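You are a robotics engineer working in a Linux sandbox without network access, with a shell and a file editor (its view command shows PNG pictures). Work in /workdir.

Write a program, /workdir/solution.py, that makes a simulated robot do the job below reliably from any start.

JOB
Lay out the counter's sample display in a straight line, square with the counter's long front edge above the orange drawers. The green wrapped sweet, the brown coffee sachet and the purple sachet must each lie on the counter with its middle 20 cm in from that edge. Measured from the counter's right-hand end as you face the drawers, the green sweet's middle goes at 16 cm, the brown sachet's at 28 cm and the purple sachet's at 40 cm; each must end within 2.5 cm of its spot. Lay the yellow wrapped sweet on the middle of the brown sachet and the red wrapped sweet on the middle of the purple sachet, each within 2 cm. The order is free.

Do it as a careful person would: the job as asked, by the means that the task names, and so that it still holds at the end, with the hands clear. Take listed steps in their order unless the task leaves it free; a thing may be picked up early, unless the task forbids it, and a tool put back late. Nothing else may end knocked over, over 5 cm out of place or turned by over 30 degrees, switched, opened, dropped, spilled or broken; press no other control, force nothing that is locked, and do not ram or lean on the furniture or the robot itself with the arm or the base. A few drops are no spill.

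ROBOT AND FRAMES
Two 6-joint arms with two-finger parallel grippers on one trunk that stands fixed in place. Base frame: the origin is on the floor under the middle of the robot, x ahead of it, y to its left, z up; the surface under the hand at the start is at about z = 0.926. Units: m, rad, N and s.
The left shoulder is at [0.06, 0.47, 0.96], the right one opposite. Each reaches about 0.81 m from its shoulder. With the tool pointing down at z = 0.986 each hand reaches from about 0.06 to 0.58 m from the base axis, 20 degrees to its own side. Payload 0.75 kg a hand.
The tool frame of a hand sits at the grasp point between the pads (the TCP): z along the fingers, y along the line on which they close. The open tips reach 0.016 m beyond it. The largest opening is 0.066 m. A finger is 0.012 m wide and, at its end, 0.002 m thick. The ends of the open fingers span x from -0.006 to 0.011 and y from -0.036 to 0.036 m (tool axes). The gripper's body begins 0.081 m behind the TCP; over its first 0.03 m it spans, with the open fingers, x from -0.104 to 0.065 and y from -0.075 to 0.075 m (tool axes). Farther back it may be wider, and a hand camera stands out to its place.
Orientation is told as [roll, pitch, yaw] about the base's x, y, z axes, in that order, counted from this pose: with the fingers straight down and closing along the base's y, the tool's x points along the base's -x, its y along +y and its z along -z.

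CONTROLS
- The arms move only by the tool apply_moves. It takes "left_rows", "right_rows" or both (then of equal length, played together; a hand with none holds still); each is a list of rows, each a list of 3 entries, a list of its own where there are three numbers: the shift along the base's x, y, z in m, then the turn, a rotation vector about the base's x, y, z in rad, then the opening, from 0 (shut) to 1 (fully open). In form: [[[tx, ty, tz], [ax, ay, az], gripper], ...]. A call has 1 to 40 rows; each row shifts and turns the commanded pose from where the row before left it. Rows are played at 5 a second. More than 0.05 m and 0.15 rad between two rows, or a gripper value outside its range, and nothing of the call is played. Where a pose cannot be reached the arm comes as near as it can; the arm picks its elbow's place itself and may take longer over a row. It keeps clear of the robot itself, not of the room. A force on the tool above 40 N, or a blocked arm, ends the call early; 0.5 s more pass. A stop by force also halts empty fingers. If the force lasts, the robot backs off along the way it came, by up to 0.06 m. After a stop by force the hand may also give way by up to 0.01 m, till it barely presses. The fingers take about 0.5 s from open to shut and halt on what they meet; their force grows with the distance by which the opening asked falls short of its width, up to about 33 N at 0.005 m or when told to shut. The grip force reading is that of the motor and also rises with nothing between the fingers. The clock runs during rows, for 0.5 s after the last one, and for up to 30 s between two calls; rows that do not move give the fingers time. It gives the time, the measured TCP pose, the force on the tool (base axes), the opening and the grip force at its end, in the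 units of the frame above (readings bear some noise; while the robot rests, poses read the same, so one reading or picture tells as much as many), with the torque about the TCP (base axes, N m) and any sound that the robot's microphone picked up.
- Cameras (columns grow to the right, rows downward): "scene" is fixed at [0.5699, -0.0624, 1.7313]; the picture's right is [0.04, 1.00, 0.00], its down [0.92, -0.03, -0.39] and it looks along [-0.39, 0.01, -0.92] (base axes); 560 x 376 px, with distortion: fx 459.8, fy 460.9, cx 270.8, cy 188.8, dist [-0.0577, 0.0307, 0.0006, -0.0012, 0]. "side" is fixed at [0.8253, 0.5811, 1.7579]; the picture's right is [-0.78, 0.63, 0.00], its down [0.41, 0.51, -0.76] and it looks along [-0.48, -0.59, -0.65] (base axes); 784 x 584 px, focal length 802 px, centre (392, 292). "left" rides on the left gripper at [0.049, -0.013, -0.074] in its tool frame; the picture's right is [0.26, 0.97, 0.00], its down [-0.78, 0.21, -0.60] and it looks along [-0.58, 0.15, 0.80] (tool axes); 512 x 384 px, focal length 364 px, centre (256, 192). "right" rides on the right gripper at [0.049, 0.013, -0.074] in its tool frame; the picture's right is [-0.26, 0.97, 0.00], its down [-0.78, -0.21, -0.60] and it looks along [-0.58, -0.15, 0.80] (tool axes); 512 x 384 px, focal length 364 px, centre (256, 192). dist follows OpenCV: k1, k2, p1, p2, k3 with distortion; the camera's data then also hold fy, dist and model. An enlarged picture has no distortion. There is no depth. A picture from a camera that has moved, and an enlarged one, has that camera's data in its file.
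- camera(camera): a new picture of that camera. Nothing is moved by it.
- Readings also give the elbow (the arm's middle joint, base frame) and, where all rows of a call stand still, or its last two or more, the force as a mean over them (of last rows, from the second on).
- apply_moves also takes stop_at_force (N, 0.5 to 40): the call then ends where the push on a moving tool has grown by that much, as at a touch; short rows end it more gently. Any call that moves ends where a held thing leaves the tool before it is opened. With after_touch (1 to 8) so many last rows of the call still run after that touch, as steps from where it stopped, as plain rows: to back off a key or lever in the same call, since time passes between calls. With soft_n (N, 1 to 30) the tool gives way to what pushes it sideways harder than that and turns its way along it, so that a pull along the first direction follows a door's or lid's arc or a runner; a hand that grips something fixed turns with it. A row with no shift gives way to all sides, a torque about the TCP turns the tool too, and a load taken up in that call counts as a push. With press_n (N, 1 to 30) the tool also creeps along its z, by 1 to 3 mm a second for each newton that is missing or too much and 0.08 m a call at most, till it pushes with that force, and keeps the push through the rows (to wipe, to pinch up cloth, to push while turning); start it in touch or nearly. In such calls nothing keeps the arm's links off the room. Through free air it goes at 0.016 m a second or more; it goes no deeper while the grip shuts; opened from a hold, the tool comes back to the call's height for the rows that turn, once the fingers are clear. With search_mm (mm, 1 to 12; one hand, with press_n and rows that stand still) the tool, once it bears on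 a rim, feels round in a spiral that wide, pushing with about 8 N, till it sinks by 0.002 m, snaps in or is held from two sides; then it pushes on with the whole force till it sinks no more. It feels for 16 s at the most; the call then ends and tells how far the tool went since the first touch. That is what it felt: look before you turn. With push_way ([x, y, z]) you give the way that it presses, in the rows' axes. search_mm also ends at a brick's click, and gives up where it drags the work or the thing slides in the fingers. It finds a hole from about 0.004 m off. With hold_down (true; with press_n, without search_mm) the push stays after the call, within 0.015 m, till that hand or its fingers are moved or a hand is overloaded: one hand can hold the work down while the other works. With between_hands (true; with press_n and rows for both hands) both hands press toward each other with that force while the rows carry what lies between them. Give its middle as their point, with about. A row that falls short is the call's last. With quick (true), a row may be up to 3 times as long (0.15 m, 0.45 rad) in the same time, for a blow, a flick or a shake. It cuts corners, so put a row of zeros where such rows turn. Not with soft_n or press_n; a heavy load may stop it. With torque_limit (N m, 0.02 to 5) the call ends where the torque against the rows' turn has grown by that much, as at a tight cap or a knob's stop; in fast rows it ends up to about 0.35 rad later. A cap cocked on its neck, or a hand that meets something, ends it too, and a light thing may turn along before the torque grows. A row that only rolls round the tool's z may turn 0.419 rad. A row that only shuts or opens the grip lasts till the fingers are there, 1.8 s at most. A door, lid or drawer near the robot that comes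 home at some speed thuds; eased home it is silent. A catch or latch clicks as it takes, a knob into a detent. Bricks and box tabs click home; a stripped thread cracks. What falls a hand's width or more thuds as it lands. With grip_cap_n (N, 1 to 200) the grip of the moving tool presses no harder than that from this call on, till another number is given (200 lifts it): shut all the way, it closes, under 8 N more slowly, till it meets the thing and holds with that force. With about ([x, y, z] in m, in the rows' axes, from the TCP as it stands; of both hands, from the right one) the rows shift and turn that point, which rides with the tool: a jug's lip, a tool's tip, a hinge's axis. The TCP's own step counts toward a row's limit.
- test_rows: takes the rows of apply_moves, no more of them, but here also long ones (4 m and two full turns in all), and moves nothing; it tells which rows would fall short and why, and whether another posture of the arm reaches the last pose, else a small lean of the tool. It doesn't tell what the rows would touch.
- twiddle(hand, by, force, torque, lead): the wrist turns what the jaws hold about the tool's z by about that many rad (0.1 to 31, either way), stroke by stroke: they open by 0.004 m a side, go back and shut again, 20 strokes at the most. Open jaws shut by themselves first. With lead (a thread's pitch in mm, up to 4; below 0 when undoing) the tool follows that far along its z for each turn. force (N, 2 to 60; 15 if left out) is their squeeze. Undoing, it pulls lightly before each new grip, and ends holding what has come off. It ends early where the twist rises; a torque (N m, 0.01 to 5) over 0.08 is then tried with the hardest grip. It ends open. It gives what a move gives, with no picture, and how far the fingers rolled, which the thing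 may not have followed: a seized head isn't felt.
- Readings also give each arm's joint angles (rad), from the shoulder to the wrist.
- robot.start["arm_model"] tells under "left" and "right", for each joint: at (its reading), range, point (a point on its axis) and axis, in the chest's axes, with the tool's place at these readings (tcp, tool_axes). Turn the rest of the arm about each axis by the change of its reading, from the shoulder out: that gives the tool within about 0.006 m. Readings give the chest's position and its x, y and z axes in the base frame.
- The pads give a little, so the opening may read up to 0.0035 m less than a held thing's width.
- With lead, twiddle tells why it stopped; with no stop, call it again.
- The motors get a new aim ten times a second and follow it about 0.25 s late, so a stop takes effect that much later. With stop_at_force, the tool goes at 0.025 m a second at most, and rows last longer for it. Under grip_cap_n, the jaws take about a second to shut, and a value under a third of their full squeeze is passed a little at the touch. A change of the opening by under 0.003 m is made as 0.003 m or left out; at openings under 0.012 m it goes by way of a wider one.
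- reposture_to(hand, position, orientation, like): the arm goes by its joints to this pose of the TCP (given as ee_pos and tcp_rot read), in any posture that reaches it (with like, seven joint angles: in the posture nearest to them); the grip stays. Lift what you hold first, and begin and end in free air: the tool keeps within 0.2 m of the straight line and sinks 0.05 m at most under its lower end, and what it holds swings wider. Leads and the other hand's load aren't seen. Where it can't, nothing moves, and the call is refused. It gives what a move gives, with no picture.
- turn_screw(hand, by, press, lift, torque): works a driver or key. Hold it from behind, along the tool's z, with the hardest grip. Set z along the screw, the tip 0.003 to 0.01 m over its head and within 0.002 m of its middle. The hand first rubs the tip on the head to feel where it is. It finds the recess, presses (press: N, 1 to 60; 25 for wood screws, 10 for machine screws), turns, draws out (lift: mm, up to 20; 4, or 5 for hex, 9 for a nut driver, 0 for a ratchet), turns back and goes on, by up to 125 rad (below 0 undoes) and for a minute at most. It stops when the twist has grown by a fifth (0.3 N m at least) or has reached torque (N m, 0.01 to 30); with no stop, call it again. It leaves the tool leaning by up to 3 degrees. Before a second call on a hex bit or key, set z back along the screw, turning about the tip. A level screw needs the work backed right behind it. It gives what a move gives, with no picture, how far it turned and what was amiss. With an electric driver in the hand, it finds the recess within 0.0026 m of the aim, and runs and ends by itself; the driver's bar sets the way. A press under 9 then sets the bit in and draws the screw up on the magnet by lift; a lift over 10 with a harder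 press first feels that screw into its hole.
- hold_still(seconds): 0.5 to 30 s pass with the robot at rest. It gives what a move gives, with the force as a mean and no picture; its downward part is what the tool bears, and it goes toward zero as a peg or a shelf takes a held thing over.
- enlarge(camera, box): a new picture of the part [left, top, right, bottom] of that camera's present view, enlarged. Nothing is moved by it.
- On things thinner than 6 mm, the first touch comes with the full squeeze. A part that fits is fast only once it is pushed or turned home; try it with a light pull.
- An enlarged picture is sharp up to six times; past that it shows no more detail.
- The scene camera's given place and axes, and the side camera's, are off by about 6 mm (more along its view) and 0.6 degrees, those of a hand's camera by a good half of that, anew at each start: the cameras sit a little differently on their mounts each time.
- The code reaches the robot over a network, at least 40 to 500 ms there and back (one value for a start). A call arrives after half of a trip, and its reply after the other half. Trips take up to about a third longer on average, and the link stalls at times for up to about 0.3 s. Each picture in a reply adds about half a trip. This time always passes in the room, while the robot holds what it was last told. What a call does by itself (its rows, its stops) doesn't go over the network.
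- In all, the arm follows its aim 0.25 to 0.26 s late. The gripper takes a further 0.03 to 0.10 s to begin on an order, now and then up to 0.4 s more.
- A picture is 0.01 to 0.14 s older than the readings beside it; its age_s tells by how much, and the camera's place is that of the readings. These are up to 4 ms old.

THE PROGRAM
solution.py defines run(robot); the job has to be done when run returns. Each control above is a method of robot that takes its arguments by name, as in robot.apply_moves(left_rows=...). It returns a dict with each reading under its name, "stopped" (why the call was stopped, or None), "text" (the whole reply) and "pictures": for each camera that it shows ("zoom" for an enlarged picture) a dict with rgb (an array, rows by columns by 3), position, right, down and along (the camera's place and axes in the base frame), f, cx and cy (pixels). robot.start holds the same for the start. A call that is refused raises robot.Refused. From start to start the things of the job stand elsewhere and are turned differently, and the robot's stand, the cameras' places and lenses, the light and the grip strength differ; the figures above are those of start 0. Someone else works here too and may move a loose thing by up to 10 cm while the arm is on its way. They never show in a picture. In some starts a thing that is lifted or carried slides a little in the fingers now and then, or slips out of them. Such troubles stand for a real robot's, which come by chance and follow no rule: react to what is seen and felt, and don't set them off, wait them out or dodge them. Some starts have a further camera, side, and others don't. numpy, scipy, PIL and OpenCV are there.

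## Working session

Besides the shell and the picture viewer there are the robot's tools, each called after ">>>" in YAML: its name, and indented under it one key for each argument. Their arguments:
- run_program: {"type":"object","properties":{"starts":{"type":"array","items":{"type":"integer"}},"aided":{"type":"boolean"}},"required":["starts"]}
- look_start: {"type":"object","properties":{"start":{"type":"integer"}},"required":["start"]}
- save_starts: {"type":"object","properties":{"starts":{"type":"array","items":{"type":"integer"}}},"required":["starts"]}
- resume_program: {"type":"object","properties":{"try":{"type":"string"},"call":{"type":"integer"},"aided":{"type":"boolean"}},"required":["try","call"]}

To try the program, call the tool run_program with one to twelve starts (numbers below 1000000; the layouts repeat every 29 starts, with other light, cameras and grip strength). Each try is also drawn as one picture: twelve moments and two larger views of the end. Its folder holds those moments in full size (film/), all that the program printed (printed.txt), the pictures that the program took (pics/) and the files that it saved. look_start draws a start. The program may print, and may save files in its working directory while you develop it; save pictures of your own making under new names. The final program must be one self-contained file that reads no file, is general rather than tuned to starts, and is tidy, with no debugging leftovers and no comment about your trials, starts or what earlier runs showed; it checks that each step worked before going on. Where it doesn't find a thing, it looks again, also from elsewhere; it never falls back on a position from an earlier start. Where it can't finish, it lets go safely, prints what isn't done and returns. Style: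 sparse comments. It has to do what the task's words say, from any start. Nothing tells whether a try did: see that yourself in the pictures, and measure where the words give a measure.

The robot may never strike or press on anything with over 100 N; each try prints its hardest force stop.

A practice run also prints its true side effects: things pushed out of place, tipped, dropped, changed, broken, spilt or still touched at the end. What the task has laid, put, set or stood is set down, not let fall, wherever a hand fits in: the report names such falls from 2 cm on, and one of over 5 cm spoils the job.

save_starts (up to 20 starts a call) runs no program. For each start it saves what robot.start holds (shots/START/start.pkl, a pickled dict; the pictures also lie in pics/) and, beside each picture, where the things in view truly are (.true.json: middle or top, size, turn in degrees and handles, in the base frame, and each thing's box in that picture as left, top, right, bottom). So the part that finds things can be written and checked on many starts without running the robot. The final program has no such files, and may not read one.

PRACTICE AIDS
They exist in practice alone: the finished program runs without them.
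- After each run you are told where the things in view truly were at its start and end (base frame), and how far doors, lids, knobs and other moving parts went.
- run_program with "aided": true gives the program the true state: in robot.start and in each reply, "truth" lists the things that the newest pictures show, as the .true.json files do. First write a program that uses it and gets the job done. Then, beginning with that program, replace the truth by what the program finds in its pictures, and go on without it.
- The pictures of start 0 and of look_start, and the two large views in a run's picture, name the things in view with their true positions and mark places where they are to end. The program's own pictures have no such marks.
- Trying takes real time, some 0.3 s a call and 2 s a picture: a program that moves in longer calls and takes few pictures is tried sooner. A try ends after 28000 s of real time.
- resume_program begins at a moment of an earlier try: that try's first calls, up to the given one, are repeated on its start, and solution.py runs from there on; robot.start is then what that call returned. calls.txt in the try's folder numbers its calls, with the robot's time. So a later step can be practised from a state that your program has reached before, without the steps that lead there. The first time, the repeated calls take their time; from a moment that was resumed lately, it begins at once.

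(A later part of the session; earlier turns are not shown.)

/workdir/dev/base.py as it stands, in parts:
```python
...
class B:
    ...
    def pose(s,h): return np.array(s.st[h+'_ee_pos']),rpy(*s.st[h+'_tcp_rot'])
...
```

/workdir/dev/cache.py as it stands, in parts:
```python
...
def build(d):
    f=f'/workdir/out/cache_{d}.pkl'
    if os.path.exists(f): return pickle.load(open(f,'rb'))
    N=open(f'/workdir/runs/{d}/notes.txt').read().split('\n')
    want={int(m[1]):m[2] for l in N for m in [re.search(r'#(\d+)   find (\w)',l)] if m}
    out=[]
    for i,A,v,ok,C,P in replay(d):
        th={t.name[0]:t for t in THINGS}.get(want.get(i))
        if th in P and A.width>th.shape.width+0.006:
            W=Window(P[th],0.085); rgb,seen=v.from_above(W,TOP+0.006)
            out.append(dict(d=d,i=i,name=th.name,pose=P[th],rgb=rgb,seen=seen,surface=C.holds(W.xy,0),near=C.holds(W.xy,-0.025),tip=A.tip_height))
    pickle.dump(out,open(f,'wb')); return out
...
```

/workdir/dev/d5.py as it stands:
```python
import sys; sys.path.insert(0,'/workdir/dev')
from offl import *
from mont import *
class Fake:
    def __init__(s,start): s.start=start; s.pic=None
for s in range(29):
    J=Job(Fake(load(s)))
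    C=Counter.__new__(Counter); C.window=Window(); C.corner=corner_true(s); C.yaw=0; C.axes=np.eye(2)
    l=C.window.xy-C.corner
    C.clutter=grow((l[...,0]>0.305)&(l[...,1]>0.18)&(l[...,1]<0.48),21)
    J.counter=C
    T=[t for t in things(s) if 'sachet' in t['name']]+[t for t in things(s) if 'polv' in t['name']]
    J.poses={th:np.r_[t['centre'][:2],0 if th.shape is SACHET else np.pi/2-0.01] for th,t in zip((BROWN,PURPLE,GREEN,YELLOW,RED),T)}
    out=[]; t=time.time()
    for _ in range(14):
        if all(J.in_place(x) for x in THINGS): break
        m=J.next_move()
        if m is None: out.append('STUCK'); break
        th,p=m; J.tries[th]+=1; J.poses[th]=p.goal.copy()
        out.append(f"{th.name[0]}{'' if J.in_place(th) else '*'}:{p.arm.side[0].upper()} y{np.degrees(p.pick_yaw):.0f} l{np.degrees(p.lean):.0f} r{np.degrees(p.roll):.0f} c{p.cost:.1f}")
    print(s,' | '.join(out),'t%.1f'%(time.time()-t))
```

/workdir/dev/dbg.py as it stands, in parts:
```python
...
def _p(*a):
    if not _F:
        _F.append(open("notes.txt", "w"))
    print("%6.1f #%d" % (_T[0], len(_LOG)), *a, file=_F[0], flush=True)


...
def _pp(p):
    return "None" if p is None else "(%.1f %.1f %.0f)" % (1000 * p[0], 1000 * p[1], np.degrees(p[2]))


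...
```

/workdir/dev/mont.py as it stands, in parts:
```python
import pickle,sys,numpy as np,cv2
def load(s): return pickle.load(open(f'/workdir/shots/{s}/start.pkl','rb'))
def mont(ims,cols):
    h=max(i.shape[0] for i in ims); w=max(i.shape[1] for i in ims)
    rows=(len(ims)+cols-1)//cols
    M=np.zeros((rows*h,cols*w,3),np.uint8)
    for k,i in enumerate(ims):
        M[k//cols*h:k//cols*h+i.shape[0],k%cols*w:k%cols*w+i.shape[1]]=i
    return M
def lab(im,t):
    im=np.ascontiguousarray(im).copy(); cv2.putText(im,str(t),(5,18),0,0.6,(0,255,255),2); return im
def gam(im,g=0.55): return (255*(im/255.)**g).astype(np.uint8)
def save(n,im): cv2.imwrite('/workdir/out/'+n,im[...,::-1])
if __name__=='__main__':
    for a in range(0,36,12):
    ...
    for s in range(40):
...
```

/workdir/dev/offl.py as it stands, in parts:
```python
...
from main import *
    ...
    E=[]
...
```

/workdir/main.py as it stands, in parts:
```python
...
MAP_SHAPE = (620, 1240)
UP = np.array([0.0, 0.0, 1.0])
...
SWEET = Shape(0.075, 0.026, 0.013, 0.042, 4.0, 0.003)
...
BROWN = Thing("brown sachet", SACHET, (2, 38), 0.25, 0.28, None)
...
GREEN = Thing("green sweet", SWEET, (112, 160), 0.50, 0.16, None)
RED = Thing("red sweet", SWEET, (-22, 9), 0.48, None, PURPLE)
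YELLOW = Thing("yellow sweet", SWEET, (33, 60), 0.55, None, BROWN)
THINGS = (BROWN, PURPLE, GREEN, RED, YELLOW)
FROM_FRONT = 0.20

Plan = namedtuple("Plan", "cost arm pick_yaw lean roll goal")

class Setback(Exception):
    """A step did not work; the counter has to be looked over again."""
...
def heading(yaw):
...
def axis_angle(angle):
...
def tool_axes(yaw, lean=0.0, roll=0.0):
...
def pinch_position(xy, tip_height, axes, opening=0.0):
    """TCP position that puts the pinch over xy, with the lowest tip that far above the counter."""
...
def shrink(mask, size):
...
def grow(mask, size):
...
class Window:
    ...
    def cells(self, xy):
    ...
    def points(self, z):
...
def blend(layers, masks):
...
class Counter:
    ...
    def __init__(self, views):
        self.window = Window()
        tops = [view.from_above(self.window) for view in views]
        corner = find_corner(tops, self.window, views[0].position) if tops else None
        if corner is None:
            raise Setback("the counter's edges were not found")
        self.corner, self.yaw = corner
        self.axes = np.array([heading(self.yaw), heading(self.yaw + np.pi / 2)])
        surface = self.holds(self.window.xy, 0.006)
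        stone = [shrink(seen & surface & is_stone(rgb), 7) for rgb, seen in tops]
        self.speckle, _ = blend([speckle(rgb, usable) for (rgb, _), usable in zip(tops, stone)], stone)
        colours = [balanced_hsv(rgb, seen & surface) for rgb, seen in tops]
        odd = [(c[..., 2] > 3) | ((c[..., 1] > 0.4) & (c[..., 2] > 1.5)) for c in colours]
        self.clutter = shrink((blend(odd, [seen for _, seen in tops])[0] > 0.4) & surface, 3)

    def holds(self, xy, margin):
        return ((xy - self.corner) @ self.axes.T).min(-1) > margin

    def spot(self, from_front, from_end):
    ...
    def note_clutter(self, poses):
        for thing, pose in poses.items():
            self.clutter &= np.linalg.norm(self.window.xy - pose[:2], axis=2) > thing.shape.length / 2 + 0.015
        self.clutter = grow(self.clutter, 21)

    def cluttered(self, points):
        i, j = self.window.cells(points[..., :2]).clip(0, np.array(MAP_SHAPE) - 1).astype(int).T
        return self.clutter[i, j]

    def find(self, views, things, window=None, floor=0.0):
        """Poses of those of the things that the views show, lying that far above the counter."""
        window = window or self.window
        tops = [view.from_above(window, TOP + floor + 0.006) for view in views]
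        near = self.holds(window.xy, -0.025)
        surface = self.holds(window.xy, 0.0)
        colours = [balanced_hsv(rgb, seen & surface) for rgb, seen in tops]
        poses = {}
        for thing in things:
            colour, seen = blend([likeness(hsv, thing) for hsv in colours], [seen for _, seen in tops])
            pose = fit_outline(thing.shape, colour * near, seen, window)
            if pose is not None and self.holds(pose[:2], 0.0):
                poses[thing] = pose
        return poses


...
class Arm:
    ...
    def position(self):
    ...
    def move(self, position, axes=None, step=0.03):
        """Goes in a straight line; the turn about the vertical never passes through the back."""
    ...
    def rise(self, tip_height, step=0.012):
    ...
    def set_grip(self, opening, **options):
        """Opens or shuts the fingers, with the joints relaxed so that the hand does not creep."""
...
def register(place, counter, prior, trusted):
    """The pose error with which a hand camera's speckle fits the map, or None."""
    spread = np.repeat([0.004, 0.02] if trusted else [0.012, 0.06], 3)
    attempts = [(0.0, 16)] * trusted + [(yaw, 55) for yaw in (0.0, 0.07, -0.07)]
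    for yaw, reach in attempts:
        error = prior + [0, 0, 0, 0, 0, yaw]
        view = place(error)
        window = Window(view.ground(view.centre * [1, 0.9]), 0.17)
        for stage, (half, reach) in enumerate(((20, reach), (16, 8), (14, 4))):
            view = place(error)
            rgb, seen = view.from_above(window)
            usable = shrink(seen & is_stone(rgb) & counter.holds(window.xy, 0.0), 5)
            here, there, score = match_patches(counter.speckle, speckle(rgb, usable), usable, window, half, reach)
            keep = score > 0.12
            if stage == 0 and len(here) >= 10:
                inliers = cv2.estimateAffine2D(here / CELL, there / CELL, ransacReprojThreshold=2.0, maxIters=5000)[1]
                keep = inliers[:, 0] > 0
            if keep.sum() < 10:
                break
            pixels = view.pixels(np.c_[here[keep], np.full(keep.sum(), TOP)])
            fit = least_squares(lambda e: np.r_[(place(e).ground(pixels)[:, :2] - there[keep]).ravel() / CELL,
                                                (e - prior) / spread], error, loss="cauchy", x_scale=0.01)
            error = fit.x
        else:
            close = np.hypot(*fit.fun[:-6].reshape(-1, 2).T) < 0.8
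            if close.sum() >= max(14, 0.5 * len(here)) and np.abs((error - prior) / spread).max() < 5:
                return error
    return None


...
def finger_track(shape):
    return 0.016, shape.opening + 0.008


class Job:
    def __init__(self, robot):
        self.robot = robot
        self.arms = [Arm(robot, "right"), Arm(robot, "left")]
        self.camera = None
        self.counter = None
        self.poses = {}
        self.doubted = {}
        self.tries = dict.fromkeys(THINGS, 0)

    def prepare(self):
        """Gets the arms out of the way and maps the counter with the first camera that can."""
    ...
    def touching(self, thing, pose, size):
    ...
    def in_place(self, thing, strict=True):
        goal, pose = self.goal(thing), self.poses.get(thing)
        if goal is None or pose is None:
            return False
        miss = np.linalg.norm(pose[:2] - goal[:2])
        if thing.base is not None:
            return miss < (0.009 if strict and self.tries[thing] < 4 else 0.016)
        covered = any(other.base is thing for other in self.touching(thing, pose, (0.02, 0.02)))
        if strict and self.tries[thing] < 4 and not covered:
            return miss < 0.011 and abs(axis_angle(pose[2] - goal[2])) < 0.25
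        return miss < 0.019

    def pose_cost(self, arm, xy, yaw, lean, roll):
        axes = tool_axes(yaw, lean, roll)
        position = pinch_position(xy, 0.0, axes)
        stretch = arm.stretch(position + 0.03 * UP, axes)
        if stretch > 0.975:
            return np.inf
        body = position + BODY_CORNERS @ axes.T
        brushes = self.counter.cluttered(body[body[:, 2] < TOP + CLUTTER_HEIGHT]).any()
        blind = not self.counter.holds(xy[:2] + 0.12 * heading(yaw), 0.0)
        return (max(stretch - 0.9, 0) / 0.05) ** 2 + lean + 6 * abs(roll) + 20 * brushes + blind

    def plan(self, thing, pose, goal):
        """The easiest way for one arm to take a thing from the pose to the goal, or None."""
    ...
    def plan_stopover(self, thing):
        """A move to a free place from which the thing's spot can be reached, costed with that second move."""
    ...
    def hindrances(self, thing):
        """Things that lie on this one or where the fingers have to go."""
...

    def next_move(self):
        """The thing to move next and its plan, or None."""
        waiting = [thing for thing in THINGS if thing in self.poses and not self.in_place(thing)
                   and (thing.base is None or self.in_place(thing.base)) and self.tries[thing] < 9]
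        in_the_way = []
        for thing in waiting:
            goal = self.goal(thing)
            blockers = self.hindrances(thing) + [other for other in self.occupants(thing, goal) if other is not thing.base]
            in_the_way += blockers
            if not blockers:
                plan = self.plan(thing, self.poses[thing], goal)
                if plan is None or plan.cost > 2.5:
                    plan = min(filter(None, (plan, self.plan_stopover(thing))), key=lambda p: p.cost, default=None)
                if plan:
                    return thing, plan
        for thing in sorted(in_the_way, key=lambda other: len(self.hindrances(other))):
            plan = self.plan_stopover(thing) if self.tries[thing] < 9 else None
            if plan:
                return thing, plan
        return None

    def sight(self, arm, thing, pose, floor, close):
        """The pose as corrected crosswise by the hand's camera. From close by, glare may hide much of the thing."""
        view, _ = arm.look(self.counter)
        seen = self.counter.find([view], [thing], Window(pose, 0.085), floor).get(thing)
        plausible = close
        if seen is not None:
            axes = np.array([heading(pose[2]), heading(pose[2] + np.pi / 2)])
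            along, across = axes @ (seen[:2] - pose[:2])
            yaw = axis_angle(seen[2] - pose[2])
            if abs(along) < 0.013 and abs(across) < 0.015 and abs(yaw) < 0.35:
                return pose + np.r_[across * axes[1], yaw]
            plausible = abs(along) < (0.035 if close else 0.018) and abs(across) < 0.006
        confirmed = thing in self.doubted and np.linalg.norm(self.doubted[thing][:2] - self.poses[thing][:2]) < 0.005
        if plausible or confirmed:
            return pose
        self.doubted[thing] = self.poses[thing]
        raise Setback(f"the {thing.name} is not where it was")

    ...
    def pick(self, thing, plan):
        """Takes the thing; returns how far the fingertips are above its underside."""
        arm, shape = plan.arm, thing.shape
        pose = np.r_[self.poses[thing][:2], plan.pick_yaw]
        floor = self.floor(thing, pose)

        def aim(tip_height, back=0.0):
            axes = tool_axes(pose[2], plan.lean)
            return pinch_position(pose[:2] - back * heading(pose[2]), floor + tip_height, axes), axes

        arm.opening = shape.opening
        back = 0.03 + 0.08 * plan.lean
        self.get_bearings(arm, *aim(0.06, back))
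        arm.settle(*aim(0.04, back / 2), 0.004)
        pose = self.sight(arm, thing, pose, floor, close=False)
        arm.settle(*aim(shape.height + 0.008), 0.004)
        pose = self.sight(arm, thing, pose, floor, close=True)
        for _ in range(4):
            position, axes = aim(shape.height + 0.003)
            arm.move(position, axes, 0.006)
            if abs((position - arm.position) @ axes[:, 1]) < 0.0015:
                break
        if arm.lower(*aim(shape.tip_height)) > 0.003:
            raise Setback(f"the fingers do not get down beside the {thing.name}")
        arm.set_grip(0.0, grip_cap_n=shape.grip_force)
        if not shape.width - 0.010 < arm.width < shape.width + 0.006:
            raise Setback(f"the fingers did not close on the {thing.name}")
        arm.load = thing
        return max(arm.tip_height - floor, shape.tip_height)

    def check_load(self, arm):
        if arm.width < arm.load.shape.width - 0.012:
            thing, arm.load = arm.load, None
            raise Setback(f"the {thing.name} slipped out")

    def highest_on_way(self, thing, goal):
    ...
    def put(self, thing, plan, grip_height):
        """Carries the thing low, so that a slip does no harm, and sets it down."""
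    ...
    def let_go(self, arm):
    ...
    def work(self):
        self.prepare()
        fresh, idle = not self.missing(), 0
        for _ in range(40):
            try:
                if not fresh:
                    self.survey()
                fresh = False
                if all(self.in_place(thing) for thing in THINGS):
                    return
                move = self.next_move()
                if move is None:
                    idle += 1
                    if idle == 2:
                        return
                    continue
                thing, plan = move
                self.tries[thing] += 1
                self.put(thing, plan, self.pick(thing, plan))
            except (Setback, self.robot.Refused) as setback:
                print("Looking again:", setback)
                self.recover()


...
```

```bash
cd /workdir && python3 - <<'E'
s=open('main.py').read()
s=s.replace("    return 0.016, shape.opening + 0.008\n","    return 0.022, shape.opening + 0.016\n")
s=s.replace("        arm.opening = shape.opening\n        back =","        arm.opening = shape.width + 0.01 if self.hindrances(thing) else shape.opening\n        back =")
open('main.py','w').write(s)
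E
python3 dev/d5.py > out/d5_new2.txt; diff <(sed 's/ t[0-9.]*$//' out/d5_new.txt) <(sed 's/ t[0-9.]*$//' out/d5_new2.txt) | grep '^>' | cut -c1-220
cat > dev/scen.py <<'E'


_put = Job.put
_DONE = []
_SC = {}


def _scen(self, thing, plan, grip_height):
    key = int(abs(self.robot.start["pictures"]["scene"]["position"][0]) * 1e4) % len(_CASES)
    who, other, dx, dy = _CASES[key]
    if not _DONE and thing is who and other in self.poses and (self.in_place(other) or other.shape is SWEET):
        _DONE.append(1)
        goal = np.r_[self.poses[other][:2] + [dx, dy], plan.goal[2]]
        _p("MOVE scenario", who.name, other.name, dx, dy, _pp(goal), "from x to y")
        arm = plan.arm
        axes = tool_axes(goal[2], plan.lean, 0)
        h = self.highest_on_way(thing, goal) + 0.013
        arm.rise(h + grip_height, 0.008)
        arm.move(pinch_position(goal, h + grip_height, axes), axes, 0.018)
        self.let_go(arm)
        return
    _put(self, thing, plan, grip_height)


_CASES = [(RED, BROWN, -0.054, 0.0), (RED, BROWN, -0.02, -0.03), (BROWN, GREEN, 0.01, 0.02), (YELLOW, GREEN, -0.02, 0.02),
          (YELLOW, BROWN, 0.0, -0.043), (YELLOW, BROWN, -0.042, 0.0)]
Job.put = _scen
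E
cat main.py dev/dbg.py dev/scen.py > solution.py
```

```text
> 23 b*:R y0 l31 r0 c2.4 | p:L y0 l31 r0 c1.7 | r:R y89 l31 r0 c1.1 | g*:R y-91 l0 r0 c1.1 | b:R y0 l0 r0 c0.1 | g:R y0 l0 r0 c0.0 | y:R y-91 l0 r0 c0.0
```

>>> run_program:
  starts: [89,91,94,99,115,118]

```text
start 89: the program ran to its end; ended at 348 s after 208 calls; force stops 0; side effects: none; picture: runs/014_start89/film.png
truly, at the start (base frame, m): coffee sachet middle [0.294, 0.064, 0.93], turned -90.0 degrees; ube powder sachet middle [0.432, 0.182, 0.93], turned -90.0 degrees; wrapped polvoron middle [0.268, -0.12, 0.932], turned -90.0 degrees; wrapped polvoron middle [0.27, -0.238, 0.932], turned -90.0 degrees; wrapped polvoron middle [0.399, -0.277, 0.932], turned -90.0 degrees; calamansi middle [0.577, -0.116, 0.943], turned -137.0 degrees; calamansi middle [0.583, -0.075, 0.943], turned 57.0 degrees; calamansi middle [0.576, -0.015, 0.943], turned -75.0 degrees; calamansi middle [0.594, 0.017, 0.943], turned 105.0 degrees; calamansi middle [0.631, -0.109, 0.943], turned -4.0 degrees; calamansi middle [0.616, -0.079, 0.943], turned -139.0 degrees; calamansi middle [0.606, 0.048, 0.943], turned 157.0 degrees; calamansi middle [0.598, -0.041, 0.943], turned -124.0 degrees; mango middle [0.67, -0.26, 0.952], turned -10.0 degrees; calamansi middle [0.613, -0.011, 0.943], turned -169.0 degrees; calamansi middle [0.664, -0.124, 0.943], turned 139.0 degrees
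truly, at the end (base frame, m): coffee sachet middle [0.432, -0.074, 0.93], turned 91.0 degrees; ube powder sachet middle [0.419, 0.049, 0.93], turned -91.0 degrees; wrapped polvoron middle [0.412, -0.191, 0.932], turned 2.0 degrees; wrapped polvoron middle [0.432, -0.073, 0.941], turned -91.0 degrees; wrapped polvoron middle [0.424, 0.047, 0.941], turned -90.0 degrees; halo-halo glass middle [0.58, 0.65, 0.992], turned -90.0 degrees; ice cube middle [0.61, 0.497, 0.953], turned -90.0 degrees; ice bowl middle [0.61, 0.48, 0.955], turned -90.0 degrees; ice cube middle [0.61, 0.464, 0.953], turned -90.0 degrees
Looking again: the green sweet is not where it was
Looking again: the fingers do not get down beside the green sweet
Looking again: the green sweet is not where it was
The display is laid out.

start 91: the program ran to its end; ended at 321 s after 182 calls; force stops 0; side effects: none; picture: runs/014_start91/film.png
truly, at the start (base frame, m): coffee sachet middle [0.362, 0.038, 0.93], turned -90.0 degrees; ube powder sachet middle [0.281, 0.239, 0.93], turned -90.0 degrees; wrapped polvoron middle [0.254, -0.058, 0.932], turned -90.0 degrees; wrapped polvoron middle [0.253, -0.165, 0.932], turned -90.0 degrees; wrapped polvoron middle [0.317, -0.254, 0.932], turned -90.0 degrees; calamansi middle [0.576, -0.015, 0.943], turned -75.0 degrees; calamansi middle [0.577, -0.116, 0.943], turned -137.0 degrees; calamansi middle [0.594, 0.017, 0.943], turned 105.0 degrees; calamansi middle [0.583, -0.075, 0.943], turned 57.0 degrees; calamansi middle [0.606, 0.048, 0.943], turned 157.0 degrees; calamansi middle [0.598, -0.041, 0.943], turned -124.0 degrees; calamansi middle [0.613, -0.012, 0.943], turned -169.0 degrees; calamansi middle [0.633,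 0.071, 0.943], turned 60.0 degrees; calamansi middle [0.616, -0.079, 0.943], turned -139.0 degrees; calamansi middle [0.631, 0.018, 0.943], turned -125.0 degrees; juice dish middle [0.59, 0.27, 0.937], turned -90.0 degrees
truly, at the end (base frame, m): coffee sachet middle [0.431, -0.07, 0.93], turned -90.0 degrees; ube powder sachet middle [0.425, 0.049, 0.93], turned -89.0 degrees; wrapped polvoron middle [0.43, -0.191, 0.932], turned 1.0 degrees; wrapped polvoron middle [0.428, -0.07, 0.941], turned 0.0 degrees; wrapped polvoron middle [0.424, 0.045, 0.941], turned -89.0 degrees; halo-halo glass middle [0.58, 0.65, 0.992], turned -90.0 degrees; ice cube middle [0.61, 0.496, 0.953], turned -90.0 degrees; ice bowl middle [0.61, 0.48, 0.955], turned -90.0 degrees; ice cube middle [0.61, 0.464, 0.953], turned -90.0 degrees
Looking again: the brown sachet is not where it was
The display is laid out.

start 94: the program ran to its end; ended at 298 s after 192 calls; force stops 0; side effects: none; picture: runs/014_start94/film.png
truly, at the start (base frame, m): coffee sachet middle [0.351, 0.015, 0.93], turned -90.0 degrees; ube powder sachet middle [0.285, 0.173, 0.93], turned -90.0 degrees; wrapped polvoron middle [0.276, -0.042, 0.932], turned -90.0 degrees; wrapped polvoron middle [0.362, -0.179, 0.932], turned -90.0 degrees; wrapped polvoron middle [0.269, -0.298, 0.932], turned -90.0 degrees; calamansi middle [0.576, -0.015, 0.943], turned -75.0 degrees; calamansi middle [0.594, 0.017, 0.943], turned 105.0 degrees; calamansi middle [0.606, 0.048, 0.943], turned 157.0 degrees; calamansi middle [0.583, -0.075, 0.943], turned 57.0 degrees; calamansi middle [0.598, -0.041, 0.943], turned -124.0 degrees; calamansi middle [0.577, -0.116, 0.943], turned -137.0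 degrees; calamansi middle [0.613, -0.011, 0.943], turned -169.0 degrees; calamansi middle [0.633, 0.071, 0.943], turned 60.0 degrees; calamansi middle [0.631, 0.018, 0.943], turned -125.0 degrees; calamansi middle [0.616, -0.079, 0.943], turned -139.0 degrees; calamansi middle [0.631, -0.049, 0.943], turned -59.0 degrees
truly, at the end (base frame, m): coffee sachet middle [0.428, -0.071, 0.93], turned -90.0 degrees; ube powder sachet middle [0.429, 0.051, 0.93], turned -90.0 degrees; wrapped polvoron middle [0.427, -0.191, 0.932], turned 0.0 degrees; wrapped polvoron middle [0.432, -0.071, 0.941], turned 1.0 degrees; wrapped polvoron middle [0.428, 0.056, 0.941], turned 90.0 degrees; ice cube middle [0.61, 0.497, 0.953], turned -90.0 degrees; ice bowl middle [0.61, 0.48, 0.955], turned -90.0 degrees; ice cube middle [0.61, 0.464, 0.953], turned -90.0 degrees
The display is laid out.

start 99: the program ran to its end; ended at 301 s after 188 calls; force stops 0; side effects: none; picture: runs/014_start99/film.png
truly, at the start (base frame, m): coffee sachet middle [0.349, 0.0, 0.93], turned -90.0 degrees; ube powder sachet middle [0.393, 0.122, 0.93], turned -90.0 degrees; wrapped polvoron middle [0.361, -0.178, 0.932], turned -90.0 degrees; wrapped polvoron middle [0.279, -0.166, 0.932], turned -90.0 degrees; wrapped polvoron middle [0.469, -0.301, 0.932], turned -90.0 degrees; calamansi middle [0.576, -0.015, 0.943], turned -75.0 degrees; calamansi middle [0.577, -0.116, 0.943], turned -137.0 degrees; calamansi middle [0.594, 0.017, 0.943], turned 105.0 degrees; calamansi middle [0.606, 0.048, 0.943], turned 157.0 degrees; calamansi middle [0.583, -0.075, 0.943], turned 57.0 degrees; calamansi middle [0.598, -0.041, 0.943], turned -124.0 degrees; calamansi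 middle [0.613, -0.012, 0.943], turned -169.0 degrees; calamansi middle [0.633, 0.071, 0.943], turned 60.0 degrees; mango middle [0.67, -0.26, 0.952], turned -10.0 degrees; calamansi middle [0.631, 0.018, 0.943], turned -125.0 degrees; calamansi middle [0.631, -0.109, 0.943], turned -4.0 degrees
truly, at the end (base frame, m): coffee sachet middle [0.442, -0.065, 0.93], turned -93.0 degrees; ube powder sachet middle [0.432, 0.054, 0.93], turned -89.0 degrees; wrapped polvoron middle [0.431, -0.187, 0.932], turned 1.0 degrees; wrapped polvoron middle [0.445, -0.064, 0.941], turned 84.0 degrees; wrapped polvoron middle [0.432, 0.051, 0.941], turned -91.0 degrees
Looking again: the fingers do not get down beside the brown sachet
The display is laid out.

start 115: the program ran to its end; ended at 347 s after 190 calls; force stops 0; side effects: none; picture: runs/014_start115/film.png
truly, at the start (base frame, m): coffee sachet middle [0.273, 0.035, 0.93], turned -90.0 degrees; halo-halo counter top [0.58, 0.7, 0.926], turned -90.0 degrees; ube powder sachet middle [0.407, 0.215, 0.93], turned -90.0 degrees; wrapped polvoron middle [0.266, -0.14, 0.932], turned -90.0 degrees; wrapped polvoron middle [0.317, -0.195, 0.932], turned -90.0 degrees; wrapped polvoron middle [0.375, -0.304, 0.932], turned -90.0 degrees; calamansi middle [0.577, -0.116, 0.943], turned -137.0 degrees; calamansi middle [0.576, -0.015, 0.943], turned -75.0 degrees; calamansi middle [0.583, -0.075, 0.943], turned 57.0 degrees; calamansi middle [0.594, 0.017, 0.943], turned 105.0 degrees; calamansi middle [0.606, 0.048, 0.943], turned 157.0 degrees; calamansi middle [0.598, -0.041, 0.943], turned -124.0 degrees; calamansi middle [0.613, -0.011, 0.943], turned -169.0 degrees; calamansi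 middle [0.616, -0.079, 0.943], turned -139.0 degrees; calamansi middle [0.631, -0.109, 0.943], turned -4.0 degrees; calamansi middle [0.631, 0.018, 0.943], turned -125.0 degrees
truly, at the end (base frame, m): coffee sachet middle [0.429, -0.068, 0.93], turned -97.0 degrees; halo-halo counter top [0.58, 0.7, 0.926], turned -90.0 degrees; ube powder sachet middle [0.432, 0.055, 0.93], turned -90.0 degrees; wrapped polvoron middle [0.431, -0.189, 0.932], turned 0.0 degrees; wrapped polvoron middle [0.428, -0.068, 0.941], turned 0.0 degrees; wrapped polvoron middle [0.43, 0.058, 0.941], turned 91.0 degrees; halo-halo glass middle [0.58, 0.65, 0.992], turned -90.0 degrees; ice cube middle [0.61, 0.497, 0.953], turned -90.0 degrees; ice bowl middle [0.61, 0.48, 0.955], turned -90.0 degrees; ice cube middle [0.61, 0.464, 0.953], turned -90.0 degrees; halo-halo glass middle [0.61, 0.75, 0.992], turned -90.0 degrees
truly, parts that move: linen drawer slides from 0 (shut) to 370 (open) mm: 0 at the start, 0 to 0 on the way, 0 at the end
The display is laid out.

start 118: the program ran to its end; ended at 525 s after 309 calls; force stops 0; side effects: none; picture: runs/014_start118/film.png
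truly, at the start (base frame, m): coffee sachet middle [0.294, 0.064, 0.93], turned -90.0 degrees; ube powder sachet middle [0.432, 0.182, 0.93], turned -90.0 degrees; wrapped polvoron middle [0.268, -0.12, 0.932], turned -90.0 degrees; wrapped polvoron middle [0.27, -0.238, 0.932], turned -90.0 degrees; wrapped polvoron middle [0.399, -0.277, 0.932], turned -90.0 degrees; calamansi middle [0.577, -0.116, 0.943], turned -137.0 degrees; calamansi middle [0.583, -0.075, 0.943], turned 57.0 degrees; calamansi middle [0.576, -0.015, 0.943], turned -75.0 degrees; calamansi middle [0.598, -0.041, 0.943], turned -124.0 degrees; calamansi middle [0.594, 0.017, 0.943], turned 105.0 degrees; calamansi middle [0.616, -0.079, 0.943], turned -139.0 degrees; calamansi middle [0.606, 0.048, 0.943], turned 157.0 degrees; calamansi middle [0.631, -0.109, 0.943], turned -4.0 degrees; calamansi middle [0.613, -0.012, 0.943], turned -169.0 degrees; calamansi middle [0.631, -0.049, 0.943], turned -59.0 degrees; calamansi middle [0.633, 0.071, 0.943], turned 60.0 degrees
truly, at the end (base frame, m): coffee sachet middle [0.294, -0.14, 0.93], turned -90.0 degrees; ube powder sachet middle [0.429, 0.051, 0.93], turned -90.0 degrees; wrapped polvoron middle [0.429, -0.192, 0.932], turned 0.0 degrees; wrapped polvoron middle [0.27, -0.238, 0.932], turned -90.0 degrees; wrapped polvoron middle [0.362, -0.065, 0.938], turned -84.0 degrees; halo-halo glass middle [0.58, 0.65, 0.992], turned -90.0 degrees; ice cube middle [0.61, 0.496, 0.953], turned -90.0 degrees; ice bowl middle [0.61, 0.48, 0.955], turned -90.0 degrees; ice cube middle [0.61, 0.464, 0.953], turned -90.0 degrees
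Looking again: the red sweet is not where it was
Looking again: the fingers did not close on the red sweet
Looking again: the fingers did not close on the red sweet
Looking again: the fingers did not close on the red sweet
Looking again: the fingers did not close on the red sweet
Looking again: the fingers did not close on the red sweet
Looking again: the fingers did not close on the red sweet
Looking again: the fingers did not close on the red sweet
Not done: brown sachet, red sweet, yellow sweet
```

```bash
cd /workdir && for s in 89 118 99 115; do echo == $s; grep -E "MOVE|SETBACK|SURVEY| grip \(0.0,|find" runs/014_start$s/notes.txt | awk '/scenario/{f=1} f' | cut -c1-150 | head -24; done; grep -h scenario runs/014_start9[14]/notes.txt
```

```text
== 89
  51.6 #27 MOVE scenario brown sachet green sweet 0.01 0.02 (271.4 -103.5 -0) from x to y
  73.2 #39 SURVEY b(59.6 261.5 -0) p(204.5 535.5 -0) g(37.8 229.6 89) r(171.0 73.5 89) y(40.5 113.5 90)
  73.2 #39 MOVE purple sachet left yaw -0 lean 18 roll 0 cost 0.8 from (426.5 179.5 -0) to (422.0 44.0 -0)
  82.8 #43   find p(426.9 179.5 -0)
  86.6 #46   find p(427.4 179.5 -0)
  96.3 #52   grip (0.0,) {'grip_cap_n': 5.0} l tip 1.9 w 52.9 F [ 1.7 -1.3 -0.2] g 3.1
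 113.3 #65 SURVEY b(59.7 261.5 -0) p(200.0 402.2 -1) g(37.7 229.6 89) r(171.0 73.5 89) y(40.5 113.6 90)
 113.3 #65 MOVE green sweet right yaw -91 lean 0 roll 0 cost 0.0 from (259.7 -126.4 89) to (422.0 -196.0 -0)
 122.6 #69   find gNone
 122.6 #69 SETBACK the green sweet is not where it was
 128.0 #74 SURVEY b(59.5 261.5 -0) p(200.1 402.2 -1) g(37.7 229.6 89) r(171.0 73.6 89) y(40.5 113.5 -90)
 128.0 #74 MOVE green sweet right yaw -91 lean 0 roll 0 cost 0.0 from (259.7 -126.4 89) to (422.0 -196.0 -0)
 137.7 #78   find gNone
 140.0 #80   find gNone
 146.7 #85 SETBACK the fingers do not get down beside the green sweet
 153.4 #91 SURVEY b(58.8 259.9 -1) p(200.0 402.2 -1) g(35.0 215.4 85) r(171.0 73.6 89) y(40.5 113.5 -90)
 153.4 #91 MOVE green sweet right yaw -95 lean 0 roll 0 cost 0.0 from (257.0 -140.6 85) to (422.0 -196.0 -0)
 162.8 #95   find gNone
 162.8 #95 SETBACK the green sweet is not where it was
 168.5 #100 SURVEY b(58.8 259.9 -1) p(200.0 402.2 -1) g(35.0 215.3 85) r(171.0 73.6 89) y(40.5 113.5 -90)
 168.5 #100 MOVE green sweet right yaw -95 lean 0 roll 0 cost 0.0 from (257.0 -140.7 85) to (422.0 -196.0 -0)
 178.0 #104   find gNone
 180.2 #106   find gNone
 190.0 #112   grip (0.0,) {'grip_cap_n': 4.0} r tip 1.5 w 25.1 F [1.6 3.4 0.3] g 4.9
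== 118
 215.0 #127 MOVE scenario red sweet brown sachet -0.054 0.0 (387.5 -68.5 90) from x to y
 229.6 #137 SURVEY b(200.8 279.9 -0) p(200.8 400.9 -0) g(201.0 158.2 -2) r(132.9 287.2 -83) y(41.5 112.1 90)
 229.6 #137 MOVE brown sachet right yaw 0 lean 18 roll 0 cost 2.4 from (441.5 -68.5 0) to (306.2 -139.4 0)
 240.1 #141   find b(440.0 -68.1 1)
 242.5 #143   find b(440.5 -67.5 0)
 250.9 #148   grip (0.0,) {'grip_cap_n': 5.0} r tip 1.9 w 52.4 F [-4.6 -4.6  0.3] g 5.0
 268.2 #161 SURVEY b(65.3 209.9 -0) p(200.8 400.9 -0) g(201.0 158.2 -2) r(132.3 286.7 -83) y(41.5 112.1 90)
 268.2 #161 MOVE red sweet left yaw -83 lean 31 roll 0 cost 1.1 from (372.9 -62.3 -83) to (440.5 52.5 -90)
 278.9 #165   find r(376.4 -85.8 -82)
 278.9 #165 SETBACK the red sweet is not where it was
 285.5 #170 SURVEY b(65.3 209.9 -0) p(200.8 400.9 -0) g(201.0 158.2 -2) r(132.3 286.6 -83) y(41.5 112.1 90)
 285.5 #170 MOVE red sweet left yaw -83 lean 31 roll 0 cost 1.1 from (372.9 -62.3 -83) to (440.5 52.5 -90)
 296.4 #174   find r(376.4 -84.6 -83)
 299.1 #176   find r(376.8 -85.3 -82)
 312.3 #184   grip (0.0,) {'grip_cap_n': 4.0} l tip 1.3 w 12.4 F [ 3.  -5.4  0.7] g 3.6
 312.3 #184 SETBACK the fingers did not close on the red sweet
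 321.4 #191 SURVEY b(65.3 209.9 -0) p(200.8 400.9 -0) g(201.0 158.1 -2) r(132.4 286.5 -83) y(41.5 112.1 90)
 321.4 #191 MOVE red sweet left yaw -82 lean 31 roll 0 cost 1.1 from (373.0 -62.4 -82) to (440.5 52.5 -90)
 333.4 #196   find r(376.7 -86.1 -82)
 336.0 #198   find r(377.0 -86.0 -82)
 345.3 #203   grip (0.0,) {'grip_cap_n': 4.0} l tip 3.6 w 12.4 F [ 0.1 -1.  -0.3] g 3.8
 345.3 #203 SETBACK the fingers did not close on the red sweet
 354.6 #210 SURVEY b(65.3 209.9 -0) p(200.8 400.9 -0) g(201.0 158.2 -2) r(131.9 286.7 -83) y(41.5 112.1 90)
 354.6 #210 MOVE red sweet left yaw -82 lean 31 roll 0 cost 1.1 from (372.5 -62.2 -82) to (440.5 52.5 -90)
== 99
 214.7 #132 MOVE scenario yellow sweet brown sachet 0.0 -0.043 (432.5 -113.5 90) from x to y
 235.5 #143 SURVEY b(200.5 279.5 -0) p(200.5 399.5 0) g(199.5 159.5 -0) r(200.2 396.5 89) y(185.8 232.6 72)
 235.5 #143 MOVE brown sachet right yaw -0 lean 18 roll 0 cost 2.4 from (432.5 -70.5 -0) to (317.0 -65.0 -0)
 244.8 #147   find b(431.5 -70.5 -0)
 246.9 #149   find b(435.1 -69.9 1)
 252.6 #153 SETBACK the fingers do not get down beside the brown sachet
 259.5 #159 SURVEY b(210.5 281.6 -3) p(200.5 399.5 0) g(199.5 159.5 -0) r(200.2 396.6 89) y(197.0 231.9 71)
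 259.5 #159 MOVE yellow sweet right yaw 71 lean 18 roll 0 cost 0.6 from (429.0 -118.1 71) to (442.5 -68.4 90)
 270.5 #165   find y(431.8 -113.6 72)
 272.8 #167   find y(438.0 -101.8 78)
 283.0 #174   grip (0.0,) {'grip_cap_n': 4.0} r tip 1.4 w 24.8 F [3.5 2.7 1.4] g 4.9
 300.3 #188 SURVEY b(210.5 281.5 -3) p(200.5 399.5 0) g(199.5 159.5 -0) r(200.2 396.6 89) y(212.1 280.9 84)
== 115
  55.0 #27 MOVE scenario brown sachet green sweet 0.01 0.02 (272.5 -122.5 0) from x to y
  76.2 #38 SURVEY b(57.0 225.1 -0) p(173.6 559.2 -0) g(407.9 387.0 -71) r(143.6 45.4 90) y(86.4 153.8 90)
  76.2 #38 MOVE brown sachet right yaw -0 lean 18 roll 0 cost 0.6 from (283.5 -125.5 -0) to (426.1 -69.4 0)
  86.8 #42   find b(293.9 -129.6 7)
  89.6 #44   find b(287.3 -129.6 9)
  98.7 #49   grip (0.0,) {'grip_cap_n': 5.0} r tip 2.8 w 54.0 F [ 0.2 -0.5 -0.3] g 5.5
 117.6 #62 SURVEY b(195.6 279.1 -7) p(173.6 559.2 -0) g(35.8 208.2 90) r(143.6 45.4 -90) y(86.4 153.8 90)
 117.6 #62 MOVE purple sachet left yaw 0 lean 18 roll 0 cost 0.8 from (397.5 209.5 0) to (425.1 50.6 0)
 127.3 #66   find p(397.5 209.5 0)
 130.2 #68   find p(397.5 209.5 0)
 141.8 #75   grip (0.0,) {'grip_cap_n': 5.0} l tip 2.9 w 52.9 F [-0.1 -0.9  0.5] g 4.1
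 163.3 #90 SURVEY b(195.6 279.1 -7) p(198.4 400.5 0) g(35.8 208.2 -90) r(143.6 45.4 -90) y(86.4 153.9 90)
 163.3 #90 MOVE green sweet right yaw -90 lean 0 roll 0 cost 0.0 from (262.5 -142.5 -90) to (427.0 -189.4 0)
 173.7 #94   find g(261.5 -144.5 90)
 176.2 #96   find g(261.5 -144.5 90)
 185.7 #101   grip (0.0,) {'grip_cap_n': 4.0} r tip 3.6 w 24.8 F [4.7 7.7 4.9] g 4.4
 206.7 #114 SURVEY b(195.6 279.1 -7) p(198.4 400.5 0) g(198.5 160.0 -0) r(143.5 45.4 -90) y(86.5 154.5 88)
 206.7 #114 MOVE red sweet right yaw 90 lean 0 roll 0 cost 2.1 from (371.4 -304.5 -90) to (290.7 -15.5 0)
 217.2 #118   find r(370.5 -302.3 -90)
 219.9 #120   find r(370.5 -301.5 90)
 230.2 #126   grip (0.0,) {'grip_cap_n': 4.0} r tip 3.1 w 24.8 F [0.  1.3 0.6] g 4.3
 252.1 #139 SURVEY b(195.6 279.1 -7) p(198.4 400.5 0) g(198.6 160.0 -0) r(64.8 333.0 -0) y(86.7 153.9 88)
 252.1 #139 MOVE red sweet left yaw -0 lean 18 roll 0 cost 0.7 from (290.5 -17.5 -0) to (423.5 51.0 -90)
 263.1 #143   find r(293.5 -16.5 0)
  53.8 #27 MOVE scenario brown sachet green sweet 0.01 0.02 (274.8 -43.7 -0) from x to y
 207.1 #130 MOVE scenario yellow sweet brown sachet -0.042 0.0 (396.5 -66.5 0) from x to y
```

View /workdir/runs/014_start118/film.png

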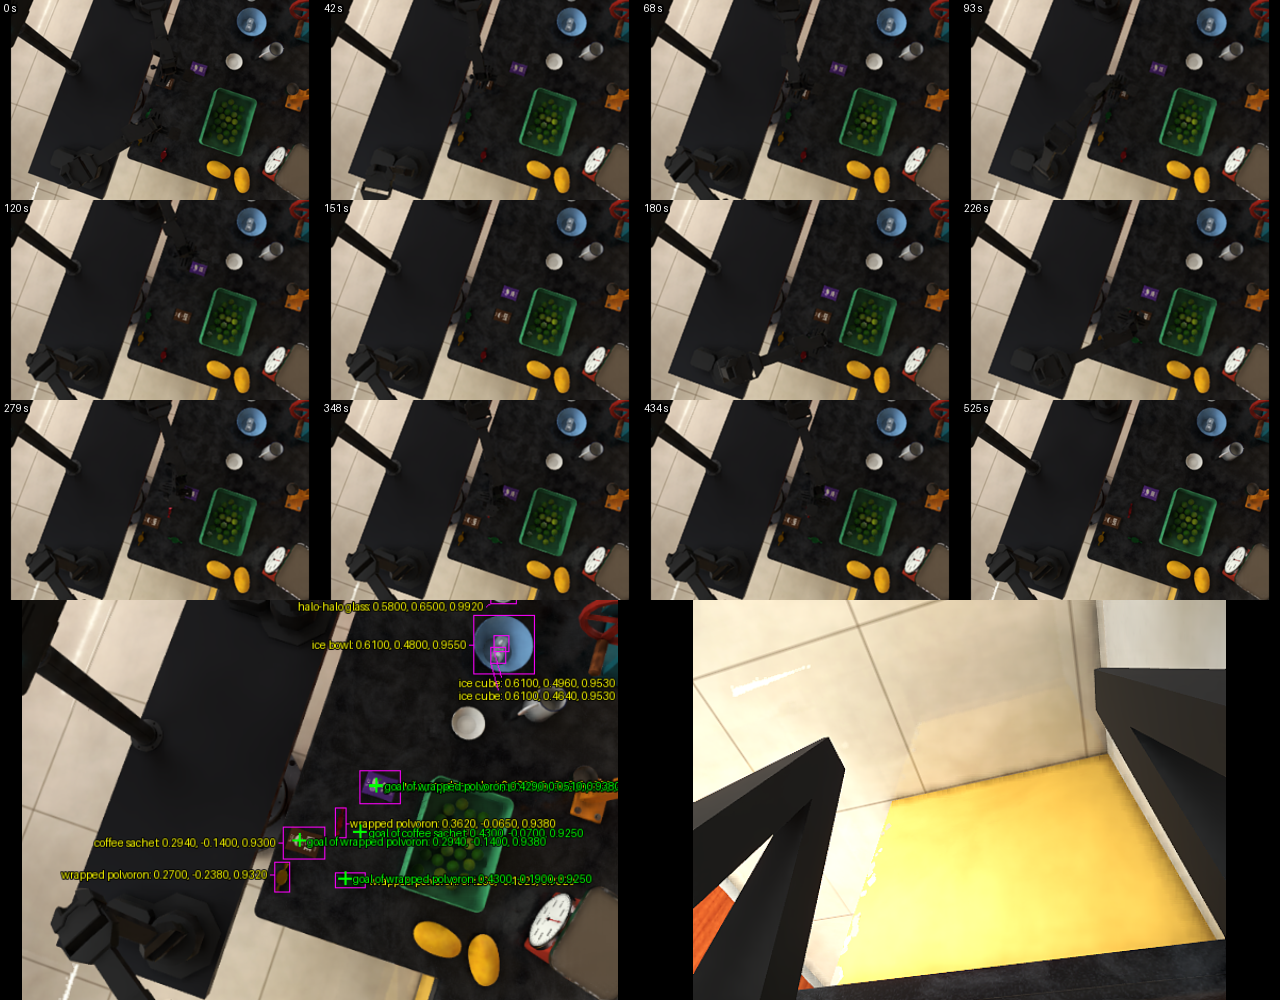

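```bash
cd /workdir && python3 - <<'E'
s=open('main.py').read()
old=s[s.index("    def next_move(self):"):s.index("    def sight(self")]
new='''    def plan_route(self, thing):
        """The move straight to the goal or, where that is awkward, to a stopover."""
        plan = self.plan(thing, self.poses[thing], self.goal(thing))
        if plan is not None and plan.cost <= 2.5:
            return plan
        return min(filter(None, (plan, self.plan_stopover(thing))), key=lambda p: p.cost, default=None)

    def next_move(self):
        """The thing to move next and its plan, or None. Things that are hemmed in come last."""
        options = []
        for thing in THINGS:
            if thing in self.poses and not self.in_place(thing) and (thing.base is None or self.in_place(thing.base)):
                occupants = [other for other in self.occupants(thing, self.goal(thing)) if other is not thing.base]
                options += [(other, True) for other in self.hindrances(thing) + occupants]
                if not occupants:
                    options.append((thing, False))
        options.sort(key=lambda option: (1 + self.tries[option[0]] if self.hindrances(option[0]) else 0, option[1]))
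        for thing, aside in options:
            if self.tries[thing] < MOST_TRIES:
                plan = self.plan_stopover(thing) if aside else self.plan_route(thing)
                if plan:
                    return thing, plan
        return None

'''
s=s.replace(old,new)
s=s.replace("FROM_FRONT = 0.20\n","FROM_FRONT = 0.20\nMOST_TRIES = 10\n")
old=s[s.index("        miss = np.linalg.norm(pose[:2] - goal[:2])\n"):s.index("    def pose_cost")]
new='''        miss = np.linalg.norm(pose[:2] - goal[:2])
        strict = strict and self.moves[thing] < 5 and self.tries[thing] < MOST_TRIES
        if thing.base is not None:
            return miss < (0.009 if strict else 0.016)
        covered = any(other.base is thing for other in self.touching(thing, pose, (0.02, 0.02)))
        if strict and not covered:
            return miss < 0.011 and abs(axis_angle(pose[2] - goal[2])) < 0.25
        return miss < (0.016 if strict else 0.019)

'''
s=s.replace(old,new)
s=s.replace('''        self.tries = dict.fromkeys(THINGS, 0)
''','''        self.tries = dict.fromkeys(THINGS, 0)
        self.moves = dict.fromkeys(THINGS, 0)
''')
s=s.replace('''                self.put(thing, plan, self.pick(thing, plan))
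''','''                self.put(thing, plan, self.pick(thing, plan))
                self.moves[thing] += 1
''')
s=s.replace('''        if not shape.width - 0.010 < arm.width < shape.width + 0.006:
''','''        if shape is SWEET and abs(arm.width - shape.height) < 0.003:
            self.lay_flat(arm, floor)
            raise Setback(f"the {thing.name} stood on its side")
        if not shape.width - 0.010 < arm.width < shape.width + 0.006:
''')
s=s.replace('''    def check_load(self, arm):
''','''    def lay_flat(self, arm, floor):
        """Nudges the top of a sweet that stands on its narrow side between the fingers, away from the edges."""
        arm.set_grip(SWEET.opening)
        arm.move(arm.position + UP * (floor + 0.018 - arm.tip_height), step=0.008)
        across = arm.axes[:, 1] * [1, 1, 0]
        way = max((across, -across), key=lambda v: self.counter.depth(arm.position[:2] + 0.05 * v[:2]))
        arm.move(arm.position + 0.033 * way, step=0.005)

    def check_load(self, arm):
''')
s=s.replace('''    def holds(self, xy, margin):
        return ((xy - self.corner) @ self.axes.T).min(-1) > margin
''','''    def depth(self, xy):
        """How far points lie inside the counter's edges."""
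        return ((xy - self.corner) @ self.axes.T).min(-1)
''')
import re
s=s.replace("surface = self.holds(self.window.xy, 0.006)","surface = self.depth(self.window.xy) > 0.006")
s=s.replace('''        near = self.holds(window.xy, -0.025)
        surface = self.holds(window.xy, 0.0)
''','''        depth = self.depth(window.xy)
        far_back = (window.xy - self.corner) @ self.axes[0] > 0.29
        near = (depth > -0.025) & ~(far_back & self.cluttered(window.xy))
        surface = depth > 0
''')
s=s.replace("self.holds(pose[:2], 0.0)","self.depth(pose[:2]) > 0")
s=s.replace("counter.holds(window.xy, 0.0), 5)","(counter.depth(window.xy) > 0), 5)")
s=s.replace("blind = not self.counter.holds(xy[:2] + 0.12 * heading(yaw), 0.0)","blind = self.counter.depth(xy[:2] + 0.12 * heading(yaw)) < 0")
s=s.replace('''        i, j = self.window.cells(points[..., :2]).clip(0, np.array(MAP_SHAPE) - 1).astype(int).T
        return self.clutter[i, j]
''','''        cells = self.window.cells(points[..., :2]).clip(0, np.array(MAP_SHAPE) - 1).astype(int)
        return self.clutter[cells[..., 0], cells[..., 1]]
''')
assert 'holds(' not in s
open('main.py','w').write(s)
E
sed -i 's/C.holds(W.xy,0)/(C.depth(W.xy)>0)/' dev/*.py; grep -n "holds" dev/*.py | head; cat dev/d5.py | head -40; python3 dev/d5.py > out/d5_new2.txt; diff <(sed 's/ t[0-9.]*$//' out/d5_new.txt) <(sed 's/ t[0-9.]*$//' out/d5_new2.txt) | grep '^>' | cut -c1-220
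```

```text
dev/cache.py:13:            out.append(dict(d=d,i=i,name=th.name,pose=P[th],rgb=rgb,seen=seen,surface=(C.depth(W.xy)>0),near=C.holds(W.xy,-0.025),tip=A.tip_height))
dev/d1.py:15:        cols=[balanced_hsv(rgb,seen&C.holds(C.window.xy,0)) for rgb,seen in full]
dev/main_v1.py:336:        surface = self.holds(self.window.xy, 0.006)
dev/main_v1.py:343:    def holds(self, xy, margin):
dev/main_v1.py:362:        near = self.holds(window.xy, -0.025)
dev/main_v1.py:363:        surface = self.holds(window.xy, 0.0)
dev/main_v1.py:369:            if pose is not None and self.holds(pose[:2], 0.0):
dev/main_v1.py:599:            usable = shrink(seen & is_stone(rgb) & counter.holds(window.xy, 0.0), 5)
dev/main_v1.py:704:        blind = not self.counter.holds(xy[:2] + 0.12 * heading(yaw), 0.0)
dev/main_v1.py:860:        """Sets down whatever the hand still holds and lifts it clear."""
import sys; sys.path.insert(0,'/workdir/dev')
from offl import *
from mont import *
class Fake:
    def __init__(s,start): s.start=start; s.pic=None
for s in range(29):
    J=Job(Fake(load(s)))
    C=Counter.__new__(Counter); C.window=Window(); C.corner=corner_true(s); C.yaw=0; C.axes=np.eye(2)
    l=C.window.xy-C.corner
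    C.clutter=grow((l[...,0]>0.305)&(l[...,1]>0.18)&(l[...,1]<0.48),21)
    J.counter=C
    T=[t for t in things(s) if 'sachet' in t['name']]+[t for t in things(s) if 'polv' in t['name']]
    J.poses={th:np.r_[t['centre'][:2],0 if th.shape is SACHET else np.pi/2-0.01] for th,t in zip((BROWN,PURPLE,GREEN,YELLOW,RED),T)}
    out=[]; t=time.time()
    for _ in range(14):
        if all(J.in_place(x) for x in THINGS): break
        m=J.next_move()
        if m is None: out.append('STUCK'); break
        th,p=m; J.tries[th]+=1; J.poses[th]=p.goal.copy()
        out.append(f"{th.name[0]}{'' if J.in_place(th) else '*'}:{p.arm.side[0].upper()} y{np.degrees(p.pick_yaw):.0f} l{np.degrees(p.lean):.0f} r{np.degrees(p.roll):.0f} c{p.cost:.1f}")
    print(s,' | '.join(out),'t%.1f'%(time.time()-t))
> 21 b:R y0 l31 r0 c3.2 | p:L y0 l31 r-9 c2.8 | r:R y89 l31 r-9 c2.4 | g:R y-91 l0 r0 c0.0 | y:R y89 l18 r0 c0.6
> 23 b*:R y0 l31 r0 c2.4 | p:L y0 l31 r0 c1.7 | r:R y89 l31 r0 c1.1 | g:R y-91 l0 r0 c0.0 | b:R y0 l0 r0 c0.1 | y:R y-91 l0 r0 c0.0
```

```bash
cd /workdir && python3 - <<'E'
s=open('main.py').read()
s=s.replace('''        self.clutter = shrink((blend(odd, [seen for _, seen in tops])[0] > 0.4) & surface, 3)
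''','''        self.taken = shrink((blend(odd, [seen for _, seen in tops])[0] > 0.4) & surface, 3)
        self.clutter = np.zeros_like(self.taken)
''')
s=s.replace('''        for thing, pose in poses.items():
            self.clutter &= np.linalg.norm(self.window.xy - pose[:2], axis=2) > thing.shape.length / 2 + 0.015
        self.clutter = grow(self.clutter, 21)
''','''        clutter = self.taken.copy()
        for thing, pose in poses.items():
            clutter &= np.linalg.norm(self.window.xy - pose[:2], axis=2) > thing.shape.length / 2 + 0.015
        self.clutter = grow(clutter, 21)
''')
open('main.py','w').write(s)
s=open('dev/scen.py').read()
i=s.index('_CASES = [')
s=s[:i]+'''_CASES = [(RED, BROWN, -0.054, 0.0), (RED, BROWN, -0.02, -0.03), (YELLOW, BROWN, 0.0, -0.032), (YELLOW, GREEN, -0.02, 0.02),
          (YELLOW, GREEN, 0.0, 0.012), (RED, BROWN, -0.05, 0.0)]
Job.put = _scen
'''
open('dev/scen.py','w').write(s)
E
cat main.py dev/dbg.py dev/scen.py > solution.py
```

```text
(no output)
```

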